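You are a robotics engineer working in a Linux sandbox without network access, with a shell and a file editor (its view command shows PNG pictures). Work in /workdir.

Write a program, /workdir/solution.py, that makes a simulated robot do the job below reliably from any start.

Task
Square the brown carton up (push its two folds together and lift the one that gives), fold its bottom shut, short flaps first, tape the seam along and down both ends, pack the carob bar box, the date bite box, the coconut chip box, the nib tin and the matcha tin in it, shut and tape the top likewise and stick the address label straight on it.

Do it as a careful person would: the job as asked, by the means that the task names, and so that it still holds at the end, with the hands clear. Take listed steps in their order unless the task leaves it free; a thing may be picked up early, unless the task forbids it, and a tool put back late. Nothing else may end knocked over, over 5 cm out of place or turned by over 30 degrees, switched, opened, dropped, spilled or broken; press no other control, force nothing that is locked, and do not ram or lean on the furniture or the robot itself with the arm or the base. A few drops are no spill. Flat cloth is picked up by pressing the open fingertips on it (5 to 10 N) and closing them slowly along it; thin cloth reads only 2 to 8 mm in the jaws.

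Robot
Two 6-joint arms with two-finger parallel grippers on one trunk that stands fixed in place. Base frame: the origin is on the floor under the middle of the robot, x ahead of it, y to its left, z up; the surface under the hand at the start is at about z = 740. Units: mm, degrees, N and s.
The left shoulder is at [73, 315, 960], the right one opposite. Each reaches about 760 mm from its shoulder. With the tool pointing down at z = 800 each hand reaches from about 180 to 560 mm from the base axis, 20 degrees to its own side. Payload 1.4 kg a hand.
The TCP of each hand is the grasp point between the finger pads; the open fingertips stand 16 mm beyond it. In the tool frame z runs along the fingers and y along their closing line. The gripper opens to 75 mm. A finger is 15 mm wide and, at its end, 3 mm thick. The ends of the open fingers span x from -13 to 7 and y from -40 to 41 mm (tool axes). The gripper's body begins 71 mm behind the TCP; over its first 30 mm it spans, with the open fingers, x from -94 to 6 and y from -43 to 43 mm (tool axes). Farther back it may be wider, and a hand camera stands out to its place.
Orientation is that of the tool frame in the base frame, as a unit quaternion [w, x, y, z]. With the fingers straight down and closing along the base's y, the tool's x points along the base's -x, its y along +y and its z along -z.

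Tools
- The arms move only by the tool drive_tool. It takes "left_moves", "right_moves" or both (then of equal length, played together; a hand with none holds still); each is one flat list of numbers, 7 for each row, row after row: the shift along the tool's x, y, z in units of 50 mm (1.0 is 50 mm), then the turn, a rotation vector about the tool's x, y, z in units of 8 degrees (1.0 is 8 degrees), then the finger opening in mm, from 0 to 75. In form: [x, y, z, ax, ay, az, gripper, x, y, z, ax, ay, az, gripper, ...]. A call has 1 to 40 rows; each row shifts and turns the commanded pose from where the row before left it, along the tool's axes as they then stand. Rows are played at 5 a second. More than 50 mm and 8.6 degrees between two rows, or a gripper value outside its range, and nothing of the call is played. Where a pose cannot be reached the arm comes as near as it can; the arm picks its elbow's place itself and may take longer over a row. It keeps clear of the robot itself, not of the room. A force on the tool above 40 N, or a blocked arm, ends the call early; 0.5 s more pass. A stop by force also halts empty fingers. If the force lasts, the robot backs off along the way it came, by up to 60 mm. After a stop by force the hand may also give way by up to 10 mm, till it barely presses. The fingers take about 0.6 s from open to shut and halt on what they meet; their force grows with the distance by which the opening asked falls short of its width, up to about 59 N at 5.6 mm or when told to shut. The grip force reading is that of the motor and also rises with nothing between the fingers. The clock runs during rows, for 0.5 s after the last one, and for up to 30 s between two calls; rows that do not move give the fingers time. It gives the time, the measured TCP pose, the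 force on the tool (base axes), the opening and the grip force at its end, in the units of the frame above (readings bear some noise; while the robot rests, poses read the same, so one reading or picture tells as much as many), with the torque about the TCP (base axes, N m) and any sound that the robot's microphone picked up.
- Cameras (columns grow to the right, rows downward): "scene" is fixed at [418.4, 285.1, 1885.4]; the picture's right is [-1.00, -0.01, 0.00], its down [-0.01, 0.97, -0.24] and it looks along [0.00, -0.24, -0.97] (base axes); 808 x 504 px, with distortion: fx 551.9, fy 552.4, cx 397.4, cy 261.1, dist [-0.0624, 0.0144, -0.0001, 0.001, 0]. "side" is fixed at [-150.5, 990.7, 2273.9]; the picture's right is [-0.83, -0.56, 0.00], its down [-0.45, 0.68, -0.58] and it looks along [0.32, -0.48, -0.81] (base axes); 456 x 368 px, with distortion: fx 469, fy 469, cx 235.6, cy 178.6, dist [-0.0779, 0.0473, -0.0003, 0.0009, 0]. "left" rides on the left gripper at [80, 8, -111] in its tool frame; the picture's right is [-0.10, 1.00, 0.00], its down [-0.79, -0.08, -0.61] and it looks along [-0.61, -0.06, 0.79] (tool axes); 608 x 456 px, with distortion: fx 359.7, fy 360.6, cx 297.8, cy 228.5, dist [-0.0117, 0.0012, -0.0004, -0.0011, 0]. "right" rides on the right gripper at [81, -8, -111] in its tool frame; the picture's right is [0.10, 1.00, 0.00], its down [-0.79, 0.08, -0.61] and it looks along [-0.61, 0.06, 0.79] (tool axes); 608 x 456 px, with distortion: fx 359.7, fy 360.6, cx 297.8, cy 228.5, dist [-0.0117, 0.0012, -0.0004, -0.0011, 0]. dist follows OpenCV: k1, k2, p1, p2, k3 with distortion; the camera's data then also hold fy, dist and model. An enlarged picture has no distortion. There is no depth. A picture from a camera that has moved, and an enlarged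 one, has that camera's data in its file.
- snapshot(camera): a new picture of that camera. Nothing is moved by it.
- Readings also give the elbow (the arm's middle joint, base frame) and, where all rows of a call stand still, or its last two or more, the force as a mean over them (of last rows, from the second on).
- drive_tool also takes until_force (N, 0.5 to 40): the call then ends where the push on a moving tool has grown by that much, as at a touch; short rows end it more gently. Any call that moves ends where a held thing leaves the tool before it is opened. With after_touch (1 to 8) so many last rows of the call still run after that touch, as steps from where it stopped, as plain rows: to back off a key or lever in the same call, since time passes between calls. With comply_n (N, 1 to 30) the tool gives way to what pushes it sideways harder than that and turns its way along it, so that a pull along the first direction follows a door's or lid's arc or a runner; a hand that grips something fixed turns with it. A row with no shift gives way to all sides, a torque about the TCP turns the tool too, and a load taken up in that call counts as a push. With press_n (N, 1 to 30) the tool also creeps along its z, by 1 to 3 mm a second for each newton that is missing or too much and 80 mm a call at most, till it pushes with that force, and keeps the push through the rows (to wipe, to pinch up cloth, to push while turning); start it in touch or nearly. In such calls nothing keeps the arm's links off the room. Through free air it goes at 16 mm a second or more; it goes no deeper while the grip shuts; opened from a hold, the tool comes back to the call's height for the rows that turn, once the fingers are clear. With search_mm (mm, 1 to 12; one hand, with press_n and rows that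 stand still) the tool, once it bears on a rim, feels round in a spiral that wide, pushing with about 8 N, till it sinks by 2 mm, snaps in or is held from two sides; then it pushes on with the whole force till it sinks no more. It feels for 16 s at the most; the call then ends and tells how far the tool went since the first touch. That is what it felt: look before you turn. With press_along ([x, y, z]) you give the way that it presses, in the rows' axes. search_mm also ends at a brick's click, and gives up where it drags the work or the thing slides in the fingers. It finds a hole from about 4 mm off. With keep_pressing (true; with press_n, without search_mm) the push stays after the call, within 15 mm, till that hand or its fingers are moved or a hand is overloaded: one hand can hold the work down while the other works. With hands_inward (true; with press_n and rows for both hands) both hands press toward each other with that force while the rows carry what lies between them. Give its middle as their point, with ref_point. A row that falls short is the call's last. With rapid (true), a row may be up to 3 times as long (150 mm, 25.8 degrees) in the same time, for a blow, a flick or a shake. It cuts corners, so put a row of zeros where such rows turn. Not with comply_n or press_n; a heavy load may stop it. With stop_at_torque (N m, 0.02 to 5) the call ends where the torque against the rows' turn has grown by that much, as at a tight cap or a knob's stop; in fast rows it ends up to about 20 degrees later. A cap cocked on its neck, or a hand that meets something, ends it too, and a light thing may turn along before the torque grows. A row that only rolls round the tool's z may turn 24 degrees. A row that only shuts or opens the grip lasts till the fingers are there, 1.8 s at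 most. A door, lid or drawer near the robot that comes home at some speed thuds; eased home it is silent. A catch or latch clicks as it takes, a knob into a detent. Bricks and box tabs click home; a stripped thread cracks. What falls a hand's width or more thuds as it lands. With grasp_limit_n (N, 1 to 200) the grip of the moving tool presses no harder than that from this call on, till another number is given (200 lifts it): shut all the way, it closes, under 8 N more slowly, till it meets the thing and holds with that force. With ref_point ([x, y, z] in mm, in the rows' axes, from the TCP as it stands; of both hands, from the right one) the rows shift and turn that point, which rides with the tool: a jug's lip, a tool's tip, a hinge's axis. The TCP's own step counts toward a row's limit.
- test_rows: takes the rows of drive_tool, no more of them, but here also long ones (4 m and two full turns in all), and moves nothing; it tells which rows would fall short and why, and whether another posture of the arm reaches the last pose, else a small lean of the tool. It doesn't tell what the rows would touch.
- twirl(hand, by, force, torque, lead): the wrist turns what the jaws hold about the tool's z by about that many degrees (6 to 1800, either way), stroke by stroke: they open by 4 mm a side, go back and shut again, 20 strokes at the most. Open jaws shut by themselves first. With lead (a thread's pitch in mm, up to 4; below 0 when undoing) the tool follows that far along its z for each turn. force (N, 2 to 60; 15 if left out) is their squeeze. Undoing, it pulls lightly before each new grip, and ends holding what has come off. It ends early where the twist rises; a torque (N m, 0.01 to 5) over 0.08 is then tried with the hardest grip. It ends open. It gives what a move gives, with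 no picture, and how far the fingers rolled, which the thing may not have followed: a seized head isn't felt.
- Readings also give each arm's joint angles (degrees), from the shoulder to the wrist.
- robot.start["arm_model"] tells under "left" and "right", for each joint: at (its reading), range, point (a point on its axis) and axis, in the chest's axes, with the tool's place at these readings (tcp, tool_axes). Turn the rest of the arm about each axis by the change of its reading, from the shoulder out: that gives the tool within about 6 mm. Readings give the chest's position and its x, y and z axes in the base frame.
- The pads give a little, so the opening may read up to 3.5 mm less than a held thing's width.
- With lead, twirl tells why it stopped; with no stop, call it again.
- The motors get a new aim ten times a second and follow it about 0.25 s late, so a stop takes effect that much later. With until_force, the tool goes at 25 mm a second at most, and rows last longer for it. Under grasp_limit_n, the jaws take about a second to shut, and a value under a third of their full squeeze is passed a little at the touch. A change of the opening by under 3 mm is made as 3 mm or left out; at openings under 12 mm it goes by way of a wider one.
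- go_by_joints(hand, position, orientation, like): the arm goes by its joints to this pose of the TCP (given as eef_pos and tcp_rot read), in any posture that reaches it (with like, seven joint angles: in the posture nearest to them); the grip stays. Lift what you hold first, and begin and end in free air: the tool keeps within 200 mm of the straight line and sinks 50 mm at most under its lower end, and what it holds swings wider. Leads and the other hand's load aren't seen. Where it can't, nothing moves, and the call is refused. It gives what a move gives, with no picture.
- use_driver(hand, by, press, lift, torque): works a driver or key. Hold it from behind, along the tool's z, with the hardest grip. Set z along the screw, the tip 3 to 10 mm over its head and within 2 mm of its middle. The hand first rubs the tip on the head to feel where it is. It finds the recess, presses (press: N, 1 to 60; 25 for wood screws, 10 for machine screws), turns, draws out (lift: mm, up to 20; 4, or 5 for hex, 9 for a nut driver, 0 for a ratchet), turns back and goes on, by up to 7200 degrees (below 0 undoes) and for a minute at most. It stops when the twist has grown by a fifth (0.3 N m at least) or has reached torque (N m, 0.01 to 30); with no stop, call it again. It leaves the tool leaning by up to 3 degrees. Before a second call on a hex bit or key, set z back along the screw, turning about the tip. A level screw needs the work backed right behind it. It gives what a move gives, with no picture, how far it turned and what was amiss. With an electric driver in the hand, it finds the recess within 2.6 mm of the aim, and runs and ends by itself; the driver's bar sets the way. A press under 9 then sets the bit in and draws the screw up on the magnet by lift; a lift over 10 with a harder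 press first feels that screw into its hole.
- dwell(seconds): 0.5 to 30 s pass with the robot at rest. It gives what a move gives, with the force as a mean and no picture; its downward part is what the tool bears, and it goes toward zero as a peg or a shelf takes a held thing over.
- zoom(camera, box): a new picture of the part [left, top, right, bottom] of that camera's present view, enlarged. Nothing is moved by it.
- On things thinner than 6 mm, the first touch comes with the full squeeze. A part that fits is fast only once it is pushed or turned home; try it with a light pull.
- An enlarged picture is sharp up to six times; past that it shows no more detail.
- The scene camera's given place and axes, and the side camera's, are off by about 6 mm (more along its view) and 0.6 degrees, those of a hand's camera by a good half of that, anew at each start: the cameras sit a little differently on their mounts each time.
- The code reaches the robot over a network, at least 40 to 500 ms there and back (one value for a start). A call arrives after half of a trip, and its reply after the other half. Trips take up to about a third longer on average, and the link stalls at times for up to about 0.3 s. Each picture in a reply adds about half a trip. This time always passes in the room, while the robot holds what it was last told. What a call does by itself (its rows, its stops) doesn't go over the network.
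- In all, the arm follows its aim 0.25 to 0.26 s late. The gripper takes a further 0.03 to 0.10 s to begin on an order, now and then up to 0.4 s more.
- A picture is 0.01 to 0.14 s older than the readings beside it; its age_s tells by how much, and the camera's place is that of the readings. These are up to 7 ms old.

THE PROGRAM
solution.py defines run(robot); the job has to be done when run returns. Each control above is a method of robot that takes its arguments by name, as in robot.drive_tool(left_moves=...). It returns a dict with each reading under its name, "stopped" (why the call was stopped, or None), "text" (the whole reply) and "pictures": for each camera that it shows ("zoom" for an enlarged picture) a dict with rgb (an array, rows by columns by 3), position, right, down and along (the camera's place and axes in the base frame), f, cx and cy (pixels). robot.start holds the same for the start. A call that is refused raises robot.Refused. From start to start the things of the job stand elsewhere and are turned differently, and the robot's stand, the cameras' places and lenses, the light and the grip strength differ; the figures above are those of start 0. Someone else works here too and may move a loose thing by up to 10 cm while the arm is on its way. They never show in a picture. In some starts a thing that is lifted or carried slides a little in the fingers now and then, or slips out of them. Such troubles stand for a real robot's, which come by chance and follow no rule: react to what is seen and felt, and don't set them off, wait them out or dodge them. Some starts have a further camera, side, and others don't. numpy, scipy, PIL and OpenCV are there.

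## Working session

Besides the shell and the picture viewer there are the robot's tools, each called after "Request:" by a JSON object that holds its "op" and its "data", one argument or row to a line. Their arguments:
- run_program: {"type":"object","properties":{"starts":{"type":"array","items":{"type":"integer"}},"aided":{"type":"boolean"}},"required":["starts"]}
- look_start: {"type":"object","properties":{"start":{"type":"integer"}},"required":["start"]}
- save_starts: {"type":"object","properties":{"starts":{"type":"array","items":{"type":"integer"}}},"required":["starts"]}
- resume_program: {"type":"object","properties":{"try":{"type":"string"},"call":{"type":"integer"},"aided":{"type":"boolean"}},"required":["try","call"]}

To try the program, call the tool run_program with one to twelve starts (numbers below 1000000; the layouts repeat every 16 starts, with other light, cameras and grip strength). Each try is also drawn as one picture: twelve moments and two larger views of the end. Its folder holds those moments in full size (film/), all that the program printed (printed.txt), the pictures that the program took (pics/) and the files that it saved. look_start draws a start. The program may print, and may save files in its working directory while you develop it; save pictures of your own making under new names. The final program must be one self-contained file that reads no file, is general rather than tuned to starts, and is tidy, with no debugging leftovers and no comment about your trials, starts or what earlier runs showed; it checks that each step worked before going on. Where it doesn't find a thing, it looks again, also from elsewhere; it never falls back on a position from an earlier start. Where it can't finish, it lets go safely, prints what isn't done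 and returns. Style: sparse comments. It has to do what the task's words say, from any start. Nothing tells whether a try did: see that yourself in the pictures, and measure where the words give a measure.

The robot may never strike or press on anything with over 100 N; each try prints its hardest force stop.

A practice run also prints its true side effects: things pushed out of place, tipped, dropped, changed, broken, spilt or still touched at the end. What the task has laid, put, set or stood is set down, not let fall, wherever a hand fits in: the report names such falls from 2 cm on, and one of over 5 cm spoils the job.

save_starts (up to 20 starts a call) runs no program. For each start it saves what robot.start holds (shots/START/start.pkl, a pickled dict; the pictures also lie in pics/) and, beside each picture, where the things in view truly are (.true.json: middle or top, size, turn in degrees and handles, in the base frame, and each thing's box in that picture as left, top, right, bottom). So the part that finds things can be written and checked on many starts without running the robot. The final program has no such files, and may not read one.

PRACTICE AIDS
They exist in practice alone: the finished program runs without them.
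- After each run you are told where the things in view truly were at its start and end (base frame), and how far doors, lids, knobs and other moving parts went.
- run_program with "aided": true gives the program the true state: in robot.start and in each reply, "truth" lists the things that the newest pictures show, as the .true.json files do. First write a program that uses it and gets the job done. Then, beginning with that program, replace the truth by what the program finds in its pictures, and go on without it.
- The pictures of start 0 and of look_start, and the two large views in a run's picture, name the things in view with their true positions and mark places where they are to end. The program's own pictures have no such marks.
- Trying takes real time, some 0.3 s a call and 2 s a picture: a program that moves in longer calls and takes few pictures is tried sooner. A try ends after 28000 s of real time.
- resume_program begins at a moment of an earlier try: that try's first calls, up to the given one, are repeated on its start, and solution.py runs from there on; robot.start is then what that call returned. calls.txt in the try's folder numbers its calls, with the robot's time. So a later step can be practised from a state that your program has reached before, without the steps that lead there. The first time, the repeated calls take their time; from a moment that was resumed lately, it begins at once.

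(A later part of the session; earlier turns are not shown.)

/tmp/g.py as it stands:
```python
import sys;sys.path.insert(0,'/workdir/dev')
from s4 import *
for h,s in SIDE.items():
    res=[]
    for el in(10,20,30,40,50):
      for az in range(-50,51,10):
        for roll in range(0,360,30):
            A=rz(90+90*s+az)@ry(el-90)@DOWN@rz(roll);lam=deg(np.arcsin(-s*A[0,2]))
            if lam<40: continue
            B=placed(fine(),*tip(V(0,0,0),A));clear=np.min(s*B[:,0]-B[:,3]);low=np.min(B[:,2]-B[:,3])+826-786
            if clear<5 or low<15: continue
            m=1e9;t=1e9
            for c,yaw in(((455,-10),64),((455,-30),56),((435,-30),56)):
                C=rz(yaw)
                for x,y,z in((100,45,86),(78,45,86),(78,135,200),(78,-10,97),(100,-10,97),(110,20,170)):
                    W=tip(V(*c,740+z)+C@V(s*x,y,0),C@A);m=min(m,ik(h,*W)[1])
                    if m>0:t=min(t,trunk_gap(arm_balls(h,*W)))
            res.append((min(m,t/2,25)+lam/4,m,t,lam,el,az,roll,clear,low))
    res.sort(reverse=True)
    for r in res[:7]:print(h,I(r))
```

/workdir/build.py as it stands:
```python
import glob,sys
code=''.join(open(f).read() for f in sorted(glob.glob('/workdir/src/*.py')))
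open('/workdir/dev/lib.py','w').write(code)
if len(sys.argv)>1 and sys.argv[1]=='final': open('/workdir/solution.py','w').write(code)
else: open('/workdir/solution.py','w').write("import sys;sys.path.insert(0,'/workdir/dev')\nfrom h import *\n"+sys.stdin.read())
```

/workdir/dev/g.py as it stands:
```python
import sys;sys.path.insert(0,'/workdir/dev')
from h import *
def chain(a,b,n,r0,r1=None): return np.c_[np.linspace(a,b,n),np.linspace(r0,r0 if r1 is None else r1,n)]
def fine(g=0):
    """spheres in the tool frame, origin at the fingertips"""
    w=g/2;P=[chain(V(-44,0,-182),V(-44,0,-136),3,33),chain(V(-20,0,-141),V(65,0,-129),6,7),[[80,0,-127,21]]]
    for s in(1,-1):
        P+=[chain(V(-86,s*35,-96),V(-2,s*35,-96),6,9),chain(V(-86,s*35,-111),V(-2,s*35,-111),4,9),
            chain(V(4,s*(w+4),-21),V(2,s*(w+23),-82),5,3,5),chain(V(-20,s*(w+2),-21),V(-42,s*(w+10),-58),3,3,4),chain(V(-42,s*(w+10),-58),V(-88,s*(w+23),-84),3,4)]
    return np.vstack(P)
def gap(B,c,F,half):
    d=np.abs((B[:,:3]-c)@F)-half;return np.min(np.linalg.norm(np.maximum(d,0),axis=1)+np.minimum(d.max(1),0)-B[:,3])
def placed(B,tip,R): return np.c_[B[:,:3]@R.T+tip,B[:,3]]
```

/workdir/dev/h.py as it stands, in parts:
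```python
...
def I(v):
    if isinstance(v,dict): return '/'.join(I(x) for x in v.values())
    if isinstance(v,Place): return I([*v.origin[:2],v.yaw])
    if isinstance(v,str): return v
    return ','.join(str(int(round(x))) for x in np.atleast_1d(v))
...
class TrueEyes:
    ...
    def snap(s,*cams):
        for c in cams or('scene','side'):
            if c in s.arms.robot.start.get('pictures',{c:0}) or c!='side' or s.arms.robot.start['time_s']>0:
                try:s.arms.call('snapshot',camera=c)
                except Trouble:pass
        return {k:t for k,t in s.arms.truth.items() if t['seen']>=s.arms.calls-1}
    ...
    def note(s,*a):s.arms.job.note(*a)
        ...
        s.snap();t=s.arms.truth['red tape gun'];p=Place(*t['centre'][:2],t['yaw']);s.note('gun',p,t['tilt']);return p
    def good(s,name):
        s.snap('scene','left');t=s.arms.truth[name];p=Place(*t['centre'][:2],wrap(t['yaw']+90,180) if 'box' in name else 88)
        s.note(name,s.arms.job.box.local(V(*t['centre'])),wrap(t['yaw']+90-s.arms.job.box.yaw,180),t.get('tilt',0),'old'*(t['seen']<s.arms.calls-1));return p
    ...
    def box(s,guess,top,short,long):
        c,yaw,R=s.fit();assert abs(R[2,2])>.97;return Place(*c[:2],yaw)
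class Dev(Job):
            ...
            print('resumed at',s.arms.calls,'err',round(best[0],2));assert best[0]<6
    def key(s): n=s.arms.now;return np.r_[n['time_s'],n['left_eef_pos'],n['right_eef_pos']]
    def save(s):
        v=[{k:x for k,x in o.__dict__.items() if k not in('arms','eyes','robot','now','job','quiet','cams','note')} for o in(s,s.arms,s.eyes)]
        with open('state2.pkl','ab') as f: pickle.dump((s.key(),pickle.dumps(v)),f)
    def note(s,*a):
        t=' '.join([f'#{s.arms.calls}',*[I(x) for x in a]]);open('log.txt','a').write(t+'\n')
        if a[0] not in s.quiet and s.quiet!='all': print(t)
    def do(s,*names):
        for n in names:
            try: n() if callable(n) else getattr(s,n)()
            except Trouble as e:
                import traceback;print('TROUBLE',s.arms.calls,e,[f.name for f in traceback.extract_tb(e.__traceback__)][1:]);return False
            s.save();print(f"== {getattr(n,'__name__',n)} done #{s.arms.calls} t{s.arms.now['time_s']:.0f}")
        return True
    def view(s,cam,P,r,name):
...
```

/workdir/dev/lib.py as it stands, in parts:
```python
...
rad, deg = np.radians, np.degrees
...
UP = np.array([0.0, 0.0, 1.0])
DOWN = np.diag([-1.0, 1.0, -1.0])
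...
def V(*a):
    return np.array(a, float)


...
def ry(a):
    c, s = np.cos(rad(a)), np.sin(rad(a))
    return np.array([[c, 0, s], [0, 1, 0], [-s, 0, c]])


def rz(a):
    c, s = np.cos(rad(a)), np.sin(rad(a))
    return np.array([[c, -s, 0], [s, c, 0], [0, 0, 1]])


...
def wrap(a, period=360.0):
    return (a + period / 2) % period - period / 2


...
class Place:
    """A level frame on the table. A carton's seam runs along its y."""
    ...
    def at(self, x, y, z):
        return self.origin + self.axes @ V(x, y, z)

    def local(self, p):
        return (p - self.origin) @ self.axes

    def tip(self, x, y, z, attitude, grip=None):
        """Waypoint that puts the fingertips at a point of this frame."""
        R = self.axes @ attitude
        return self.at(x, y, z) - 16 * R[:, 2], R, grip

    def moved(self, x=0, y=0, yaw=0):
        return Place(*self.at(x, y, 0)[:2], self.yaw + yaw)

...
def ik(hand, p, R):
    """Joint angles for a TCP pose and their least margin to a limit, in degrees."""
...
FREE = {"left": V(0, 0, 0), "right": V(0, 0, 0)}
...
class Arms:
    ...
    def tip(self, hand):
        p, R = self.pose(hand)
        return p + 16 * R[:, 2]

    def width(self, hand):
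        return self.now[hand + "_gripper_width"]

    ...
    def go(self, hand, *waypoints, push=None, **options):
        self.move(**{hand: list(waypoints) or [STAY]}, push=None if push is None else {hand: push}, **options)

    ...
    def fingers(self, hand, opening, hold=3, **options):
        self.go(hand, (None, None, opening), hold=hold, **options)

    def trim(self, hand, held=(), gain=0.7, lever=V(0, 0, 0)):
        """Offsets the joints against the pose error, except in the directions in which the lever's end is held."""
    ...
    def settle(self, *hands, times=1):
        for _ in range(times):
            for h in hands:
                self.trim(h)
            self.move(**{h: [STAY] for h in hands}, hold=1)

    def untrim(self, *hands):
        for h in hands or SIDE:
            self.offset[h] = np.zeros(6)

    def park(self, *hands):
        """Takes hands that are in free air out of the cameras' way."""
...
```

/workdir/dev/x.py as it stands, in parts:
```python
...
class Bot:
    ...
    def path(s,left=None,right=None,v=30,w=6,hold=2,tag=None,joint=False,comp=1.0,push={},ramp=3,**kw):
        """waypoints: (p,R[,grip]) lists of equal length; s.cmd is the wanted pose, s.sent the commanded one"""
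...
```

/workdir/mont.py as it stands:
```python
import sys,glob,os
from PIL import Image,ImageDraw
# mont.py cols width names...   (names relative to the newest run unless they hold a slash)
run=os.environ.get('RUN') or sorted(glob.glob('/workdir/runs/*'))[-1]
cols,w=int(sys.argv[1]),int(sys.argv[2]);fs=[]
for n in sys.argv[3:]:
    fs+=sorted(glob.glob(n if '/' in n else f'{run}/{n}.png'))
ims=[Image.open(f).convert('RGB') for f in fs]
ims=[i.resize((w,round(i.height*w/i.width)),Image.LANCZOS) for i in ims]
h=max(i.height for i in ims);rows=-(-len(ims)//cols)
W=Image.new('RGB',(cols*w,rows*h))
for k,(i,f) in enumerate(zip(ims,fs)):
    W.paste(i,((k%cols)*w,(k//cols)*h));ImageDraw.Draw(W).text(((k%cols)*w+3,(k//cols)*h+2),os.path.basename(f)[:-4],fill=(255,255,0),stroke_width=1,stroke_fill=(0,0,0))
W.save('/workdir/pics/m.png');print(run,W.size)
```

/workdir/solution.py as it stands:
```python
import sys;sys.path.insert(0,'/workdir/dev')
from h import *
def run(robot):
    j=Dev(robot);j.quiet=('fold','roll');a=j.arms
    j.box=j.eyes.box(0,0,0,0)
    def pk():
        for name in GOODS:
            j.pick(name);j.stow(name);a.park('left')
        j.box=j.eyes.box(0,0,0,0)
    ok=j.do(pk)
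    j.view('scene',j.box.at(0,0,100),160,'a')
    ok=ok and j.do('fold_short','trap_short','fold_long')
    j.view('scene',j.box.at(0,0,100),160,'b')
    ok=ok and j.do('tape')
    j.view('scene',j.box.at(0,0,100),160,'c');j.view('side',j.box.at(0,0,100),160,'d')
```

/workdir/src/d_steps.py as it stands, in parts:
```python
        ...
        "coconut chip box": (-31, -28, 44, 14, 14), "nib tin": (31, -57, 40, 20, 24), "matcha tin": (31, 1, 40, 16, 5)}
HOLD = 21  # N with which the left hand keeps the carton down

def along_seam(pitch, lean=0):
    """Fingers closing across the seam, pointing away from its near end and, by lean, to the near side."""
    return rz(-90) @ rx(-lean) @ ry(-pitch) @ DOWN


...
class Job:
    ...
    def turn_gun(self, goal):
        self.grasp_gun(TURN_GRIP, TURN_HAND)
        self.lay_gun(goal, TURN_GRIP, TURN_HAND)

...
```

View /workdir/pics/m.png

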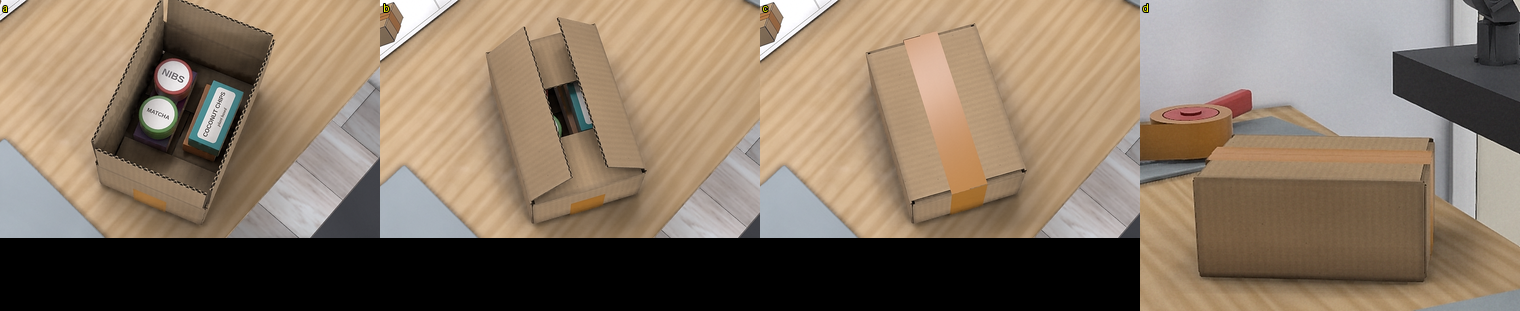

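```bash
cd /workdir && python - <<'E'
import json,glob
for s in range(16):
    T=json.load(open(glob.glob(f'shots/{s}/pics/*scene.true.json')[0]))
    T=T if isinstance(T,list) else T.get('things',T)
    for t in T:
        if 'label' in t['name']:
            c=t['centre'];import numpy as np
            d=np.array(c[:2])-[60,-300]
            print(s,t['name'],c,t['yaw'],t.get('size'),'dist',round(np.hypot(*d)),'head',round(np.degrees(np.arctan2(d[1],d[0]))))
E
python build.py <<'E'
def run(robot):
    j=Dev(robot);j.quiet=('fold','roll');a=j.arms
    j.eyes.snap();T=a.truth
    print([ (k,{x:y for x,y in t.items() if x not in('name','box','seen')}) for k,t in T.items() if 'label' in k])
    t=T['address label'];L=Place(*t['centre'][:2],t['yaw']+90)
    j.view('scene',L.at(0,0,70),110,'a');j.view('side',L.at(0,0,70),110,'b')
    A=ry(-65)@DOWN
    a.go('right',L.tip(-130,0,120,A,40),by_joints=True)
    a.go('right',L.tip(-110,0,70,A,40))
    j.view('right',None,0,'c')
    A=ry(-80)@DOWN@rz(-90)
    print(ik('right',*L.tip(-110,0,70,A,40)[:2]))
    a.go('right',L.tip(-110,0,75,A,40))
    j.view('right',None,0,'d');j.view('side',L.at(-50,0,70),130,'e')
E
```

```text
0 address label [726.0, -340.0, 815.0] -100.0 [76.0, 114.0, 0.0] dist 667 head -3
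1 address label [671.0, -341.0, 815.0] -76.0 [76.0, 114.0, 0.0] dist 612 head -4
2 address label [763.0, -272.0, 815.0] -81.0 [76.0, 114.0, 0.0] dist 704 head 2
3 address label [762.0, -243.0, 815.0] -104.0 [76.0, 114.0, 0.0] dist 704 head 5
4 address label [706.0, -408.0, 815.0] -86.0 [76.0, 114.0, 0.0] dist 655 head -9
5 address label [627.0, -322.0, 815.0] -104.0 [76.0, 114.0, 0.0] dist 567 head -2
6 address label [659.0, -270.0, 815.0] -70.0 [76.0, 114.0, 0.0] dist 600 head 3
7 address label [753.0, -364.0, 815.0] -94.0 [76.0, 114.0, 0.0] dist 696 head -5
8 address label [740.0, -357.0, 815.0] -85.0 [76.0, 114.0, 0.0] dist 682 head -5
9 address label [749.0, -386.0, 815.0] -64.0 [76.0, 114.0, 0.0] dist 694 head -7
10 address label [610.0, -352.0, 815.0] -108.0 [76.0, 114.0, 0.0] dist 552 head -5
11 address label [206.0, -633.0, 815.0] -133.0 [76.0, 114.0, 0.0] dist 364 head -66
12 address label [657.0, -430.0, 815.0] -75.0 [76.0, 114.0, 0.0] dist 611 head -12
13 address label [721.0, -392.0, 815.0] -62.0 [76.0, 114.0, 0.0] dist 667 head -8
14 address label [230.0, -723.0, 815.0] -146.0 [76.0, 114.0, 0.0] dist 456 head -68
15 address label [726.0, -378.0, 815.0] -107.0 [76.0, 114.0, 0.0] dist 671 head -7
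```

Request:
{"op": "resume_program", "data": {
  "try": "094_start9",
  "call": 280,
  "aided": true
}}

```text
start 9: the program ran to its end; ended at 449 s after 12 calls; force stops 0; side effects: date bites is still touched; tape gun is still touched; picture: runs/095_start9/film.png
truly, at the start (base frame, mm): brown carton middle [396.0, -24.0, 742.0], turned -99.0 degrees; carob bar box middle [319.0, 270.0, 764.0], turned -92.0 degrees; brown carton inside top [352.0, -18.0, 818.0], turned -99.0 degrees; date bite box middle [399.0, 267.0, 766.0], turned -92.0 degrees; coconut chip box middle [474.0, 265.0, 766.0], turned -92.0 degrees; nib tin middle [547.0, 308.0, 767.0], turned -92.0 degrees; matcha tin middle [544.0, 218.0, 767.0], turned -92.0 degrees; address label middle [749.0, -386.0, 815.0], turned -64.0 degrees; brown carton front bottom flap middle [308.0, -11.0, 742.0], turned to 0.0 degrees (shut 90.0, open 0.0); brown carton left bottom flap middle [317.0, 23.0, 748.0], turned to 0.0 degrees (shut 90.0, open 0.0); brown carton back bottom flap middle [285.0, -159.0, 751.0], turned to 0.0 degrees (shut 90.0, open 0.0); brown carton left wall middle [401.0, 10.0, 748.0], turned to 2.0 degrees (shut 90.0, open 0.0); brown carton back wall middle [373.0, -172.0, 751.0], turned to 178.0 degrees (shut 90.0, open 0.0); brown carton front top flap middle [484.0, -38.0, 742.0], turned to 0.0 degrees (shut 90.0, open 0.0); brown carton left top flap middle [485.0, -3.0, 748.0], turned to 0.0 degrees (shut 90.0, open 0.0); brown carton back top flap middle [461.0, -186.0, 751.0], turned to 0.0 degrees (shut 90.0, open 0.0)
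truly, at the end (base frame, mm): brown carton middle [319.0, -35.0, 792.0], turned 109.0 degrees; carob bar box middle [434.0, -20.0, 763.0], turned -69.0 degrees; brown carton inside top [392.0, -10.0, 748.0], turned 109.0 degrees; date bite box middle [398.0, 267.0, 766.0], turned -91.0 degrees; coconut chip box middle [474.0, 265.0, 766.0], turned -92.0 degrees; nib tin middle [547.0, 308.0, 767.0], turned -92.0 degrees; matcha tin middle [544.0, 218.0, 767.0], turned -92.0 degrees; address label middle [749.0, -386.0, 815.0], turned -64.0 degrees; snack board middle [429.0, 266.0, 744.0], turned -92.0 degrees; label feeder middle [773.0, -375.0, 777.0], turned -64.0 degrees; brown carton right wall middle [356.0, 96.0, 792.0], turned to 89.6 degrees (shut 90.0, open 0.0); red tape gun middle [453.0, -453.0, 777.0], turned 41.0 degrees; brown carton right top flap middle [355.0, 97.0, 877.0], turned to -0.5 degrees (shut 90.0, open 0.0); brown carton right bottom flap middle [368.0, 60.0, 746.0], turned to 89.9 degrees (shut 90.0, open 0.0); tape gun board middle [451.0, -444.0, 744.0], turned -77.0 degrees; brown carton back wall middle [464.0, 16.0, 792.0], turned to 90.4 degrees (shut 90.0, open 0.0)
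truly, parts that move: brown carton front bottom flap turns from 90 (shut) to 0 (open) degrees: 0 at the start, 0 to 90.2 on the way, 90.2 at the end; brown carton left bottom flap turns from 90 (shut) to 0 (open) degrees: 0 at the start, 0 to 89.9 on the way, 89.9 at the end; brown carton back bottom flap turns from 90 (shut) to 0 (open) degrees: 0 at the start, 0 to 90.2 on the way, 90.2 at the end; brown carton left wall turns from 90 (shut) to 0 (open) degrees: 2 at the start, 2 to 89.6 on the way, 89.6 at the end; brown carton back wall turns from 90 (shut) to 0 (open) degrees: 178 at the start, 90.4 to 178 on the way, 90.4 at the end; brown carton front top flap turns from 90 (shut) to 0 (open) degrees: 0 at the start, 0 to 1.2 on the way, 1.2 at the end; brown carton left top flap turns from 90 (shut) to 0 (open) degrees: 0 at the start, 0 to 1.3 on the way, 1.3 at the end; brown carton back top flap turns from 90 (shut) to 0 (open) degrees: 0 at the start, -0.7 to 0 on the way, -0.7 at the end
resumed at 282 err 0.9
[('address label', {'centre': [749.0, -386.0, 815.0], 'size': [76.0, 114.0, 0.0], 'yaw': -64.0, 'tilt': 0, 'foot_top_z': [814.0, 816.0]}), ('label feeder', {'centre': [773.0, -375.0, 777.0], 'size': [120.0, 118.0, 75.0], 'yaw': -64.0, 'tilt': 0, 'foot_top_z': [740.0, 815.0]})]
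(array([ -22.9,   62.2,  103.2,  -60.4,   42. , -101.3]), np.float64(16.723576153663288))
```

```bash
cd /workdir && tail -2 runs/094_start9/calls.txt | cut -c1-100; python mont.py 3 500 a b c d e
```

```text
520 826.9 s snapshot
521 827.0 s zoom
/workdir/runs/095_start9 (1500, 818)
```

View /workdir/pics/m.png

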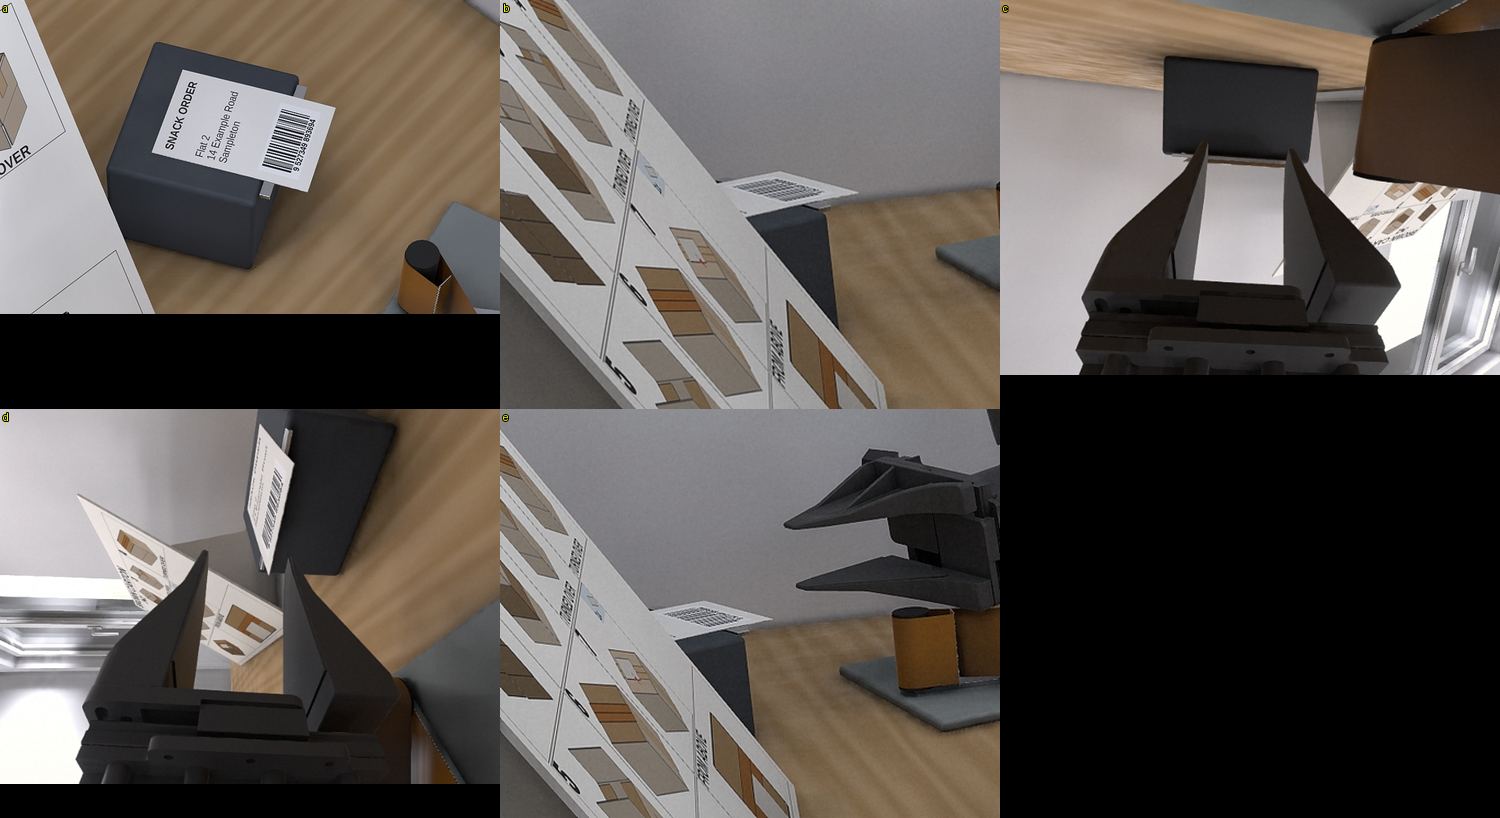

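```bash
cd /workdir && cat > /tmp/t.py <<'E'
import sys;sys.path.insert(0,'/workdir/dev')
from g import *
import json
Ls=[]
for s in range(16):
    T=json.load(open(glob.glob(f'shots/{s}/pics/*scene.true.json')[0]))
    T=T if isinstance(T,list) else T.get('things',T)
    t=[t for t in T if t['name']=='address label'][0];Ls.append(Place(*t['centre'][:2],t['yaw']+90))
for roll in(90,-90):
  for p in (55,62,70):
    print(roll,p,[ (int(ik('right',*L.tip(-43,0,76,ry(-p)@DOWN@rz(roll))[:2])[1])) for L in Ls], 'box',[I(ik('right',*TAPE_AT.tip(x,43,110,rz(-90)@ry(-p)@DOWN@rz(roll))[:2])[0]) for x in(-36,36)])
for roll in(90,-90):
  for yaw in (60,75,90,105):
    B=Place(445,-20,yaw);print(roll,yaw,[I(ik('right',*B.tip(x,43,110,rz(-90)@ry(-62)@DOWN@rz(roll))[:2])[0]) for x in(-36,36)])
E
python /tmp/t.py
```

```text
90 55 [25, 46, 36, 15, 42, 21, 46, 31, 38, 5, 20, 19, 54, 15, 29, 22] box ['60,31,111,38,145,180', '60,44,88,48,145,180']
90 62 [26, 44, 34, 17, 40, 22, 43, 31, 37, 14, 21, 16, 50, 24, 26, 23] box ['62,35,111,38,152,-176', '61,47,87,48,152,-177']
90 70 [26, 40, 33, 20, 37, 21, 37, 30, 34, 22, 18, 14, 46, 32, 9, 24] box ['63,40,109,41,160,-170', '63,52,86,51,160,-172']
-90 55 [36, 16, 25, 29, 20, 42, 16, 29, 23, 1, 43, 2, 6, -1, 21, 39] box ['60,48,82,50,145,0', '60,68,43,69,145,0']
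-90 62 [35, 17, 25, 39, 21, 40, 18, 29, 23, 5, 40, 0, 9, 2, 18, 37] box ['61,50,81,51,152,3', '61,70,42,70,152,2']
-90 70 [33, 20, 26, 39, 22, 28, 20, 29, 24, 10, 26, -24, 14, 7, -2, 35] box ['63,55,79,53,160,8', '62,75,38,73,160,7']
90 60 ['62,35,111,38,152,-176', '61,47,87,48,152,-177']
90 75 ['57,22,136,-8,147,145', '60,33,116,6,149,151']
90 90 ['48,19,150,-40,131,117', '56,26,135,-27,137,125']
90 105 ['36,19,155,-54,108,100', '49,22,146,-46,120,108']
-90 60 ['61,50,81,51,152,3', '61,70,42,70,152,2']
-90 75 ['61,36,111,9,149,-28', '63,48,87,24,150,-24']
-90 90 ['58,28,131,-24,138,-53', '63,37,112,-9,142,-47']
-90 105 ['52,23,144,-44,122,-71', '61,29,131,-33,130,-64']
```

```bash
cd /workdir && python build.py <<'E'
def run(robot):
    j=Dev(robot);j.quiet=('fold','roll');a=j.arms
    j.box=j.eyes.box(0,0,0,0)
    j.view('scene',V(780,-20,880),230,'card')
    j.do(lambda:j.turn_gun(j.gun_home))
    j.eyes.snap();T=a.truth
    t=T['address label'];L=Place(*t['centre'][:2],t['yaw']+90)
    A=rz(-12)@ry(-63)@DOWN@rz(-90)
    def lab():
        j.eyes.snap('scene','right');t=a.truth['address label'];print(a.calls,t['centre'],t['yaw'],t['tilt'],t['size'],t['foot_top_z'],'tip',I(a.tip('right')),a.width('right'),I(a.now['right_wrist_force']))
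    a.go('right',L.tip(-130,10,170,A,36),by_joints=True)
    a.go('right',L.tip(-85,8,92,A),speed=15);a.settle('right',times=2)
    j.view('right',None,0,'a')
    a.go('right',L.tip(-42,0,77,A),speed=8);a.settle('right',times=2)
    j.view('right',None,0,'b');j.view('side',L.at(-50,0,70),70,'c')
    a.fingers('right',0,hold=5,grasp_limit_n=200);lab()
    j.view('side',L.at(-50,0,70),70,'d')
    a.go('right',L.tip(-42,0,100,A),speed=5);lab()
    j.view('side',L.at(-20,0,90),90,'e')
    a.go('right',L.tip(-42,0,140,A),speed=5);lab()
    j.view('side',L.at(-20,0,110),90,'f')
    a.go('right',L.tip(-80,0,190,A),speed=8);lab()
    j.view('side',L.at(-40,0,160),110,'g')
    B=j.box;A=rz(-90)@A
    a.untrim();a.go('right',B.tip(-36,42,220,A),by_joints=True,speed=20);lab()
    j.view('side',B.at(-36,0,170),140,'h');j.view('right',None,0,'i');j.view('scene',B.at(-36,0,170),140,'j')
E
```

```text
(no output)
```

Request:
{"op": "resume_program", "data": {
  "try": "094_start9",
  "call": 520,
  "aided": true
}}

```text
start 9: the program ran to its end; ended at 881 s after 55 calls; force stops 0; side effects: parcel label is still touched; picture: runs/096_start9/film.png
truly, at the start (base frame, mm): brown carton middle [396.0, -24.0, 742.0], turned -99.0 degrees; carob bar box middle [319.0, 270.0, 764.0], turned -92.0 degrees; brown carton inside top [352.0, -18.0, 818.0], turned -99.0 degrees; date bite box middle [399.0, 267.0, 766.0], turned -92.0 degrees; coconut chip box middle [474.0, 265.0, 766.0], turned -92.0 degrees; nib tin middle [547.0, 308.0, 767.0], turned -92.0 degrees; matcha tin middle [544.0, 218.0, 767.0], turned -92.0 degrees; address label middle [749.0, -386.0, 815.0], turned -64.0 degrees; brown carton front bottom flap middle [308.0, -11.0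, 742.0], turned to 0.0 degrees (shut 90.0, open 0.0); brown carton left bottom flap middle [317.0, 23.0, 748.0], turned to 0.0 degrees (shut 90.0, open 0.0); brown carton back bottom flap middle [285.0, -159.0, 751.0], turned to 0.0 degrees (shut 90.0, open 0.0); brown carton left wall middle [401.0, 10.0, 748.0], turned to 2.0 degrees (shut 90.0, open 0.0); brown carton back wall middle [373.0, -172.0, 751.0], turned to 178.0 degrees (shut 90.0, open 0.0); brown carton front top flap middle [484.0, -38.0, 742.0], turned to 0.0 degrees (shut 90.0, open 0.0); brown carton left top flap middle [485.0, -3.0, 748.0], turned to 0.0 degrees (shut 90.0, open 0.0); brown carton back top flap middle [461.0, -186.0, 751.0], turned to 0.0 degrees (shut 90.0, open 0.0)
truly, at the end (base frame, mm): brown carton middle [401.0, -84.0, 792.0], turned 149.0 degrees; date bite box middle [444.0, -60.0, 764.0], turned -29.0 degrees; coconut chip box middle [437.0, -63.0, 800.0], turned -31.0 degrees; matcha tin middle [450.0, 15.0, 796.0], turned -120.0 degrees; address label middle [451.0, 23.0, 897.0], turned -123.0 degrees; brown carton right top flap middle [377.0, 20.0, 839.0], turned to 89.9 degrees (shut 90.0, open 0.0); brown carton back top flap middle [460.0, 15.0, 843.0], turned to 90.2 degrees (shut 90.0, open 0.0); brown carton front top flap middle [421.0, -51.0, 843.0], turned to 90.2 degrees (shut 90.0, open 0.0); brown carton right wall middle [344.0, 40.0, 792.0], turned to 89.6 degrees (shut 90.0, open 0.0); brown carton back wall middle [479.0, 48.0, 792.0], turned to 90.4 degrees (shut 90.0, open 0.0); brown carton left top flap middle [503.0, -56.0, 839.0], turned to 89.9 degrees (shut 90.0, open 0.0); brown carton right bottom flap middle [377.0, 20.0, 745.0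], turned to 89.7 degrees (shut 90.0, open 0.0); brown carton back bottom flap middle [460.0, 15.0, 742.0], turned to 90.0 degrees (shut 90.0, open 0.0); brown carton front bottom flap middle [421.0, -51.0, 742.0], turned to 90.0 degrees (shut 90.0, open 0.0); brown carton left wall middle [536.0, -76.0, 792.0], turned to 89.6 degrees (shut 90.0, open 0.0); snack board middle [429.0, 266.0, 744.0], turned -92.0 degrees
truly, parts that move: brown carton front bottom flap turns from 90 (shut) to 0 (open) degrees: 0 at the start, 0 to 90.2 on the way, 90 at the end; brown carton left bottom flap turns from 90 (shut) to 0 (open) degrees: 0 at the start, 0 to 89.9 on the way, 89.8 at the end; brown carton back bottom flap turns from 90 (shut) to 0 (open) degrees: 0 at the start, 0 to 90.2 on the way, 90 at the end; brown carton left wall turns from 90 (shut) to 0 (open) degrees: 2 at the start, 2 to 89.6 on the way, 89.6 at the end; brown carton back wall turns from 90 (shut) to 0 (open) degrees: 178 at the start, 90.4 to 178 on the way, 90.4 at the end; brown carton front top flap turns from 90 (shut) to 0 (open) degrees: 0 at the start, -15 to 90.3 on the way, 90.2 at the end; brown carton left top flap turns from 90 (shut) to 0 (open) degrees: 0 at the start, -2.8 to 104.2 on the way, 89.9 at the end; brown carton back top flap turns from 90 (shut) to 0 (open) degrees: 0 at the start, -1.5 to 90.3 on the way, 90.2 at the end
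resumed at 520 err 1.3
#522 box 440,-18,791 59 top 0,0,100 fb90 bt90 ft90 lt90 rt90 rw90
#529 handle 22
#540 gun 449,-451,23 0
== <lambda> done #540 t850
556 [755.0, -387.0, 825.0] -66.0 3 [76.0, 114.0, 0.0] [815.0, 835.0] tip 718,-404,828 0.1 -4,0,3
560 [748.0, -386.0, 829.0] -67.0 10 [76.0, 114.0, 0.0] [815.0, 843.0] tip 711,-403,837 0.1 8,-2,-3
564 [740.0, -387.0, 849.0] -67.0 36 [76.0, 114.0, 0.0] [815.0, 883.0] tip 711,-402,877 0.1 -1,0,-4
568 [705.0, -401.0, 898.0] -67.0 41 [76.0, 114.0, 0.0] [861.0, 935.0] tip 677,-418,929 0.1 7,-1,-2
  !! reach 569 right -20 375,-18,967 60,64,32,108,150,27
572 [451.0, 23.0, 897.0] -123.0 47 [76.0, 114.0, 0.0] [849.0, 945.0] tip 417,36,927 0.1 -3,-11,-1
```

```bash
cd /workdir && python mont.py 4 380 a b c d e f g h i j card
```

```text
/workdir/runs/096_start9 (1520, 933)
```

View /workdir/pics/m.png

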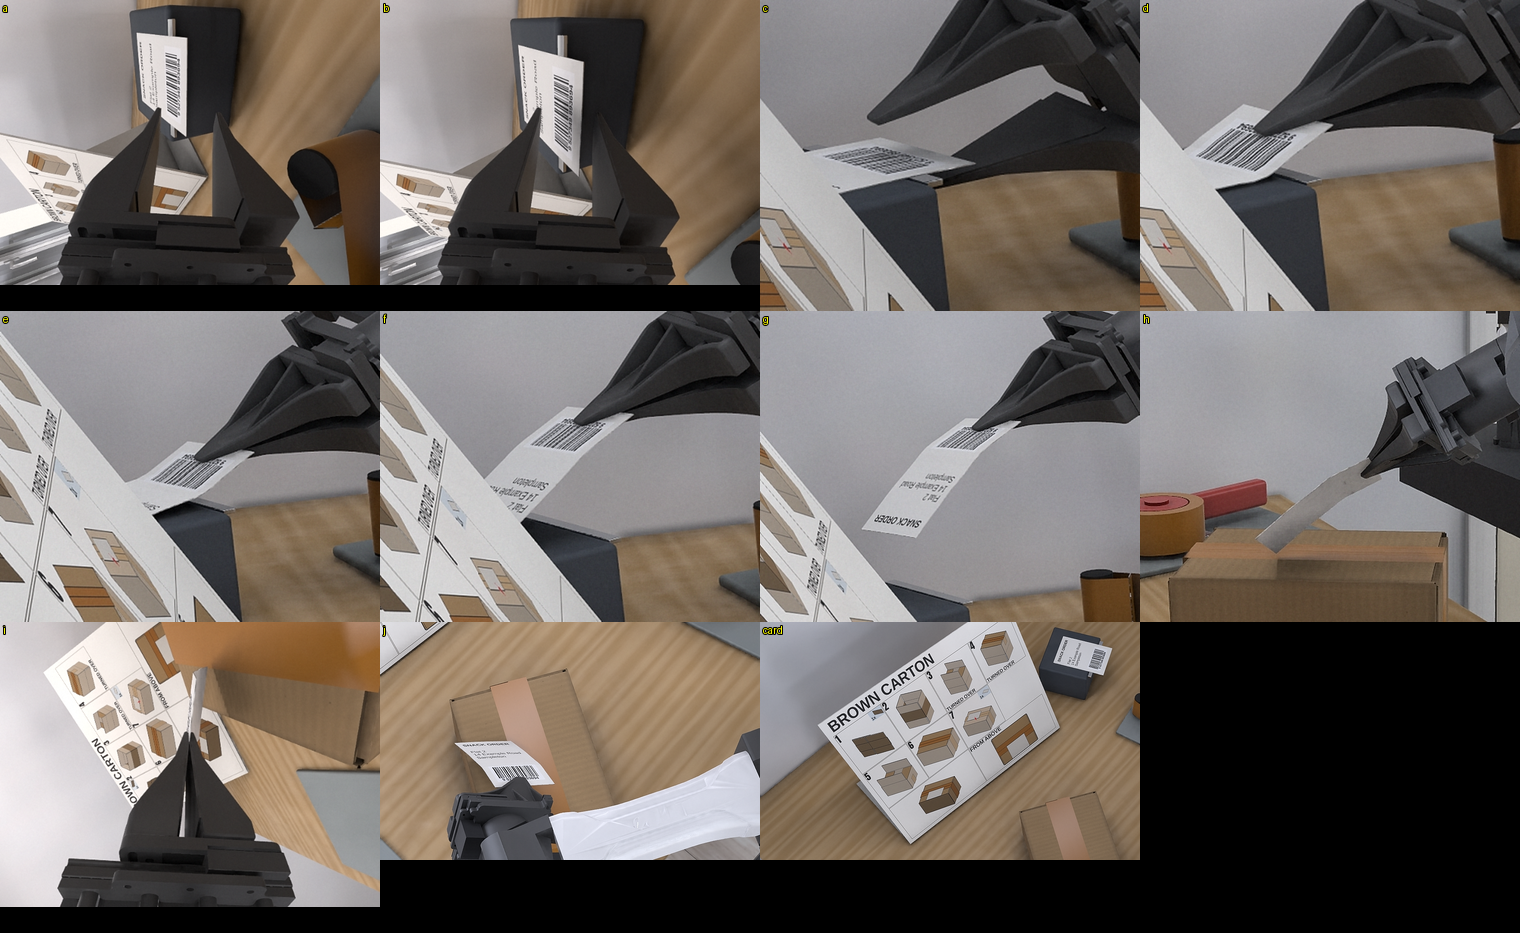

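```bash
cd /workdir && python - <<'E'
from PIL import Image
i=Image.open('runs/096_start9/card.png');print(i.size);k=i.width/380
i.crop((int(150*k),int(60*k),int(310*k),int(200*k))).resize((800,700),Image.LANCZOS).save('pics/m.png')
E
cat > /tmp/t.py <<'E'
import sys;sys.path.insert(0,'/workdir/dev')
from g import *
for B in (TAPE_AT,Place(445,-20,75),Place(445,-20,90)):
 for x in(-36,36):
  print(B,x,[I(ik('right',*B.tip(x,-57+97*np.cos(rad(t)),106+97*np.sin(rad(t))+u,rz(-90)@ry(-p)@DOWN@rz(-90))[:2])[0]) for t,u,p in((55,30,63),(55,0,63),(30,0,63),(2,0,63))])
E
python /tmp/t.py
```

```text
(808, 507)
445,-20,60 -36 ['56,39,77,56,153,-9', '56,41,81,50,153,-9', '59,45,80,53,153,-1', '61,51,82,50,153,3']
445,-20,60 36 ['56,64,32,77,153,-8', '56,63,41,69,153,-8', '60,66,41,72,153,-1', '61,71,43,69,153,2']
445,-20,75 -36 ['55,25,103,19,147,-39', '55,28,106,13,147,-39', '59,30,109,12,149,-33', '61,36,111,6,150,-29']
445,-20,75 36 ['58,40,78,32,148,-34', '58,42,81,27,148,-34', '61,44,85,26,150,-28', '63,49,87,22,151,-25']
445,-20,90 -36 ['52,16,119,-5,135,-60', '52,19,122,-12,135,-60', '56,21,128,-17,137,-56', '58,29,131,-26,139,-54']
445,-20,90 36 ['58,27,101,6,139,-54', '58,30,104,0,139,-54', '61,32,109,-4,142,-50', '63,37,113,-12,143,-48']
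```

View /workdir/pics/m.png

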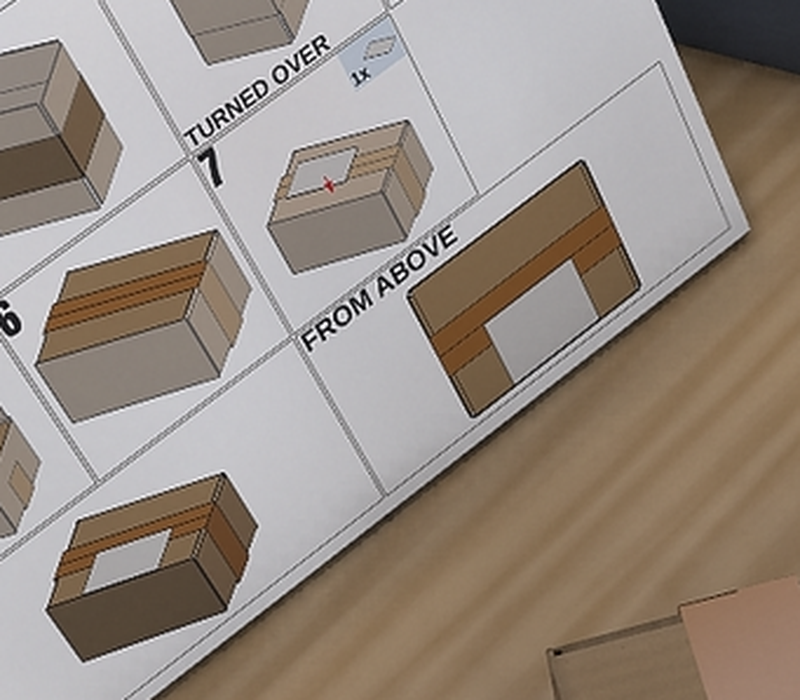

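```bash
cd /workdir && cat >> src/d_steps.py <<'E'

    def take_label(self):
        """Pinches the end that overhangs the feeder and peels the label off."""
        arms, label = self.arms, self.eyes.label()
        A = LABEL_HAND
        while ik("right", *label.tip(-42, 0, 77, A)[:2])[0][5] < -105:
            A = A @ rz(2)
        arms.go("right", label.tip(-130, 0, 170, A, 36), by_joints=True, hold=0)
        arms.go("right", label.tip(-85, 0, 92, A), speed=15)
        arms.settle("right", times=2)
        label = self.eyes.label(label)
        arms.go("right", label.tip(-42, 0, 77, A), speed=8)
        arms.settle("right", times=2)
        arms.fingers("right", 0, hold=5, grasp_limit_n=200)
        arms.go("right", label.tip(-42, 0, 140, A), speed=5, hold=0)
        arms.go("right", label.tip(-80, 0, 215, A), speed=10, hold=0)
        arms.untrim("right")

    def lay_label(self):
        """Lets the hanging end touch first and draws the label down flat behind it."""
        arms, A = self.arms, rz(-90) @ LABEL_HAND
        place = self.box.moved(x=LABEL_X)

        def arc(angle, up=0):
            return place.tip(0, -57 + 98 * np.cos(rad(angle)), self.top + 98 * np.sin(rad(angle)) + up, A)

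        arms.go("right", arc(54, 45), by_joints=True, speed=20)
        arms.go("right", arc(54, 20), speed=8)
        arms.settle("right", times=2)
        self.lab("a")
        arms.go("right", arc(54), speed=4)
        self.lab("b")
        for angle in (42, 30, 18, 8, 2):
            arms.go("right", arc(angle), speed=5)
            arms.trim("right", gain=0.5)
            if angle in (30, 2): self.lab("c%d" % angle)
        P = along_seam(15)
        arms.go("left", place.tip(0, -10, self.top + 110, P, 40), by_joints=True, hold=0)
        arms.go("left", place.tip(0, -10, self.top + 25, P), speed=15)
        arms.settle("left")
        arms.go("left", place.tip(0, -10, self.top, P), speed=6, push=-10 * UP, ramp=6, hold=3)
        self.lab("d")
        arms.fingers("right", 12)
        self.lab("e")
        arms.go("right", place.tip(0, 62, self.top + 9, A), speed=4)
        self.lab("f")
        arms.untrim()
        arms.go("right", place.tip(0, 100, self.top + 30, A), speed=8)
        self.lab("g")
        arms.go("left", place.tip(0, -10, self.top + 30, P), speed=8, push=FREE["left"], hold=0)
        arms.go("left", place.tip(0, -10, self.top + 110, P), hold=0)
        arms.park("left")
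        arms.go("right", place.tip(0, 100, self.top + 100, A), hold=0)
        arms.park("right")
        self.lab("h")
E
python - <<'E'
s=open('/workdir/src/d_steps.py').read()
s=s.replace('''HOLD = 21 ''','''LABEL_HAND, LABEL_X = ry(-63) @ DOWN @ rz(-90), -33
HOLD = 21 ''')
open('/workdir/src/d_steps.py','w').write(s)
s=open('/workdir/dev/h.py').read()
s=s.replace('''    def good(s,name):''','''    def label(s,guess=None):
        s.snap();t=s.arms.truth['address label'];return Place(*t['centre'][:2],t['yaw']+90)
    def good(s,name):''')
s=s.replace('''    def key(s):''','''    def lab(s,n):
        a=s.arms;s.view('side',s.box.at(-33,10,130),100,n);s.eyes.snap('scene');t=a.truth['address label']
        s.note(n,s.box.local(V(*t['centre'])),wrap(t['yaw']-s.box.yaw,180),t['tilt'],V(*t['foot_top_z'])-846,'tip',s.box.local(a.tip('right')),a.width('right'))
    def key(s):''')
open('/workdir/dev/h.py','w').write(s)
E
python build.py <<'E'
def run(robot):
    j=Dev(robot);j.quiet=('fold','roll');a=j.arms
    j.box=j.eyes.box(0,0,0,0)
    j.do('take_label','lay_label')
    j.view('scene',j.box.at(0,0,100),140,'i')
E
grep -n "go_by_joints" runs/096_start9/calls.txt | tail -3
```

```text
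506:506 809.9 s go_by_joints
514:514 826.1 s go_by_joints
538:538 849.6 s go_by_joints
```

Request:
{"op": "resume_program", "data": {
  "try": "096_start9",
  "call": 540,
  "aided": true
}}

```text
start 9: the program ran to its end; ended at 898 s after 39 calls; force stops 0; side effects: parcel label is still touched; picture: runs/097_start9/film.png
truly, at the start (base frame, mm): brown carton middle [396.0, -24.0, 742.0], turned -99.0 degrees; carob bar box middle [319.0, 270.0, 764.0], turned -92.0 degrees; brown carton inside top [352.0, -18.0, 818.0], turned -99.0 degrees; date bite box middle [399.0, 267.0, 766.0], turned -92.0 degrees; coconut chip box middle [474.0, 265.0, 766.0], turned -92.0 degrees; nib tin middle [547.0, 308.0, 767.0], turned -92.0 degrees; matcha tin middle [544.0, 218.0, 767.0], turned -92.0 degrees; address label middle [749.0, -386.0, 815.0], turned -64.0 degrees; brown carton front bottom flap middle [308.0, -11.0, 742.0], turned to 0.0 degrees (shut 90.0, open 0.0); brown carton left bottom flap middle [317.0, 23.0, 748.0], turned to 0.0 degrees (shut 90.0, open 0.0); brown carton back bottom flap middle [285.0, -159.0, 751.0], turned to 0.0 degrees (shut 90.0, open 0.0); brown carton left wall middle [401.0, 10.0, 748.0], turned to 2.0 degrees (shut 90.0, open 0.0); brown carton back wall middle [373.0, -172.0, 751.0], turned to 178.0 degrees (shut 90.0, open 0.0); brown carton front top flap middle [484.0, -38.0, 742.0], turned to 0.0 degrees (shut 90.0, open 0.0); brown carton left top flap middle [485.0, -3.0, 748.0], turned to 0.0 degrees (shut 90.0, open 0.0); brown carton back top flap middle [461.0, -186.0, 751.0], turned to 0.0 degrees (shut 90.0, open 0.0)
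truly, at the end (base frame, mm): brown carton middle [405.0, -86.0, 792.0], turned 149.0 degrees; address label middle [432.0, -58.0, 853.0], turned -121.0 degrees; brown carton right top flap middle [381.0, 18.0, 839.0], turned to 89.9 degrees (shut 90.0, open 0.0); brown carton front top flap middle [425.0, -54.0, 843.0], turned to 90.2 degrees (shut 90.0, open 0.0); brown carton back top flap middle [464.0, 13.0, 843.0], turned to 90.2 degrees (shut 90.0, open 0.0); brown carton right wall middle [349.0, 38.0, 792.0], turned to 89.6 degrees (shut 90.0, open 0.0); brown carton right bottom flap middle [381.0, 18.0, 745.0], turned to 89.7 degrees (shut 90.0, open 0.0); brown carton left top flap middle [507.0, -59.0, 839.0], turned to 89.9 degrees (shut 90.0, open 0.0); brown carton back wall middle [484.0, 45.0, 792.0], turned to 90.4 degrees (shut 90.0, open 0.0); brown carton left wall middle [540.0, -78.0, 792.0], turned to 89.6 degrees (shut 90.0, open 0.0); snack board middle [429.0, 266.0, 744.0], turned -92.0 degrees; carton leaflet middle [806.0, -48.0, 873.0], turned -95.0 degrees; red tape gun middle [449.0, -451.0, 777.0], turned 23.0 degrees; tape gun board middle [451.0, -444.0, 744.0], turned -77.0 degrees
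truly, parts that move: brown carton front bottom flap turns from 90 (shut) to 0 (open) degrees: 0 at the start, 0 to 90 on the way, 90 at the end; brown carton left bottom flap turns from 90 (shut) to 0 (open) degrees: 0 at the start, 0 to 0 on the way, 0 at the end; brown carton back bottom flap turns from 90 (shut) to 0 (open) degrees: 0 at the start, 0 to 0 on the way, 0 at the end; brown carton left wall turns from 90 (shut) to 0 (open) degrees: 2 at the start, 2 to 89.6 on the way, 89.6 at the end; brown carton back wall turns from 90 (shut) to 0 (open) degrees: 178 at the start, 90.4 to 178 on the way, 90.4 at the end; brown carton front top flap turns from 90 (shut) to 0 (open) degrees: 0 at the start, 0 to 90.2 on the way, 90.2 at the end; brown carton left top flap turns from 90 (shut) to 0 (open) degrees: 0 at the start, 0 to 89.9 on the way, 89.9 at the end; brown carton back top flap turns from 90 (shut) to 0 (open) degrees: 0 at the start, 0 to 90.2 on the way, 90.2 at the end
resumed at 542 err 0.7
#544 box 440,-18,791 59 top 0,0,100 fb90 bt90 ft90 lt90 rt90 lw90 rw90
== take_label done #558 t871
#565 a -36,-34,171 0 41 29,102 tip -33,1,202 0
#568 b -37,-33,156 0 41 14,87 tip -34,2,187 0
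#572 c30 -38,-16,133 -1 31 -1,56 tip -34,26,157 0
#577 c2 -38,-8,114 0 2 -1,17 tip -34,40,118 0
  !! reach 577 left -14 429,-49,971 43,61,15,89,93,12
  ## 578 left hand out of reach, approached as far as the arm can: row 16 (row 16: the arm would meet the other arm; short by 13.0 mm and 1.0 degrees)
  ## 578 the left forearm leant on something, up to 11 N
TROUBLE 579 a pose was out of reach ['lay_label', 'go', 'move', 'move']
```

```bash
cd /workdir && python mont.py 3 450 a b c30 c2 i
```

```text
/workdir/runs/097_start9 (1350, 736)
```

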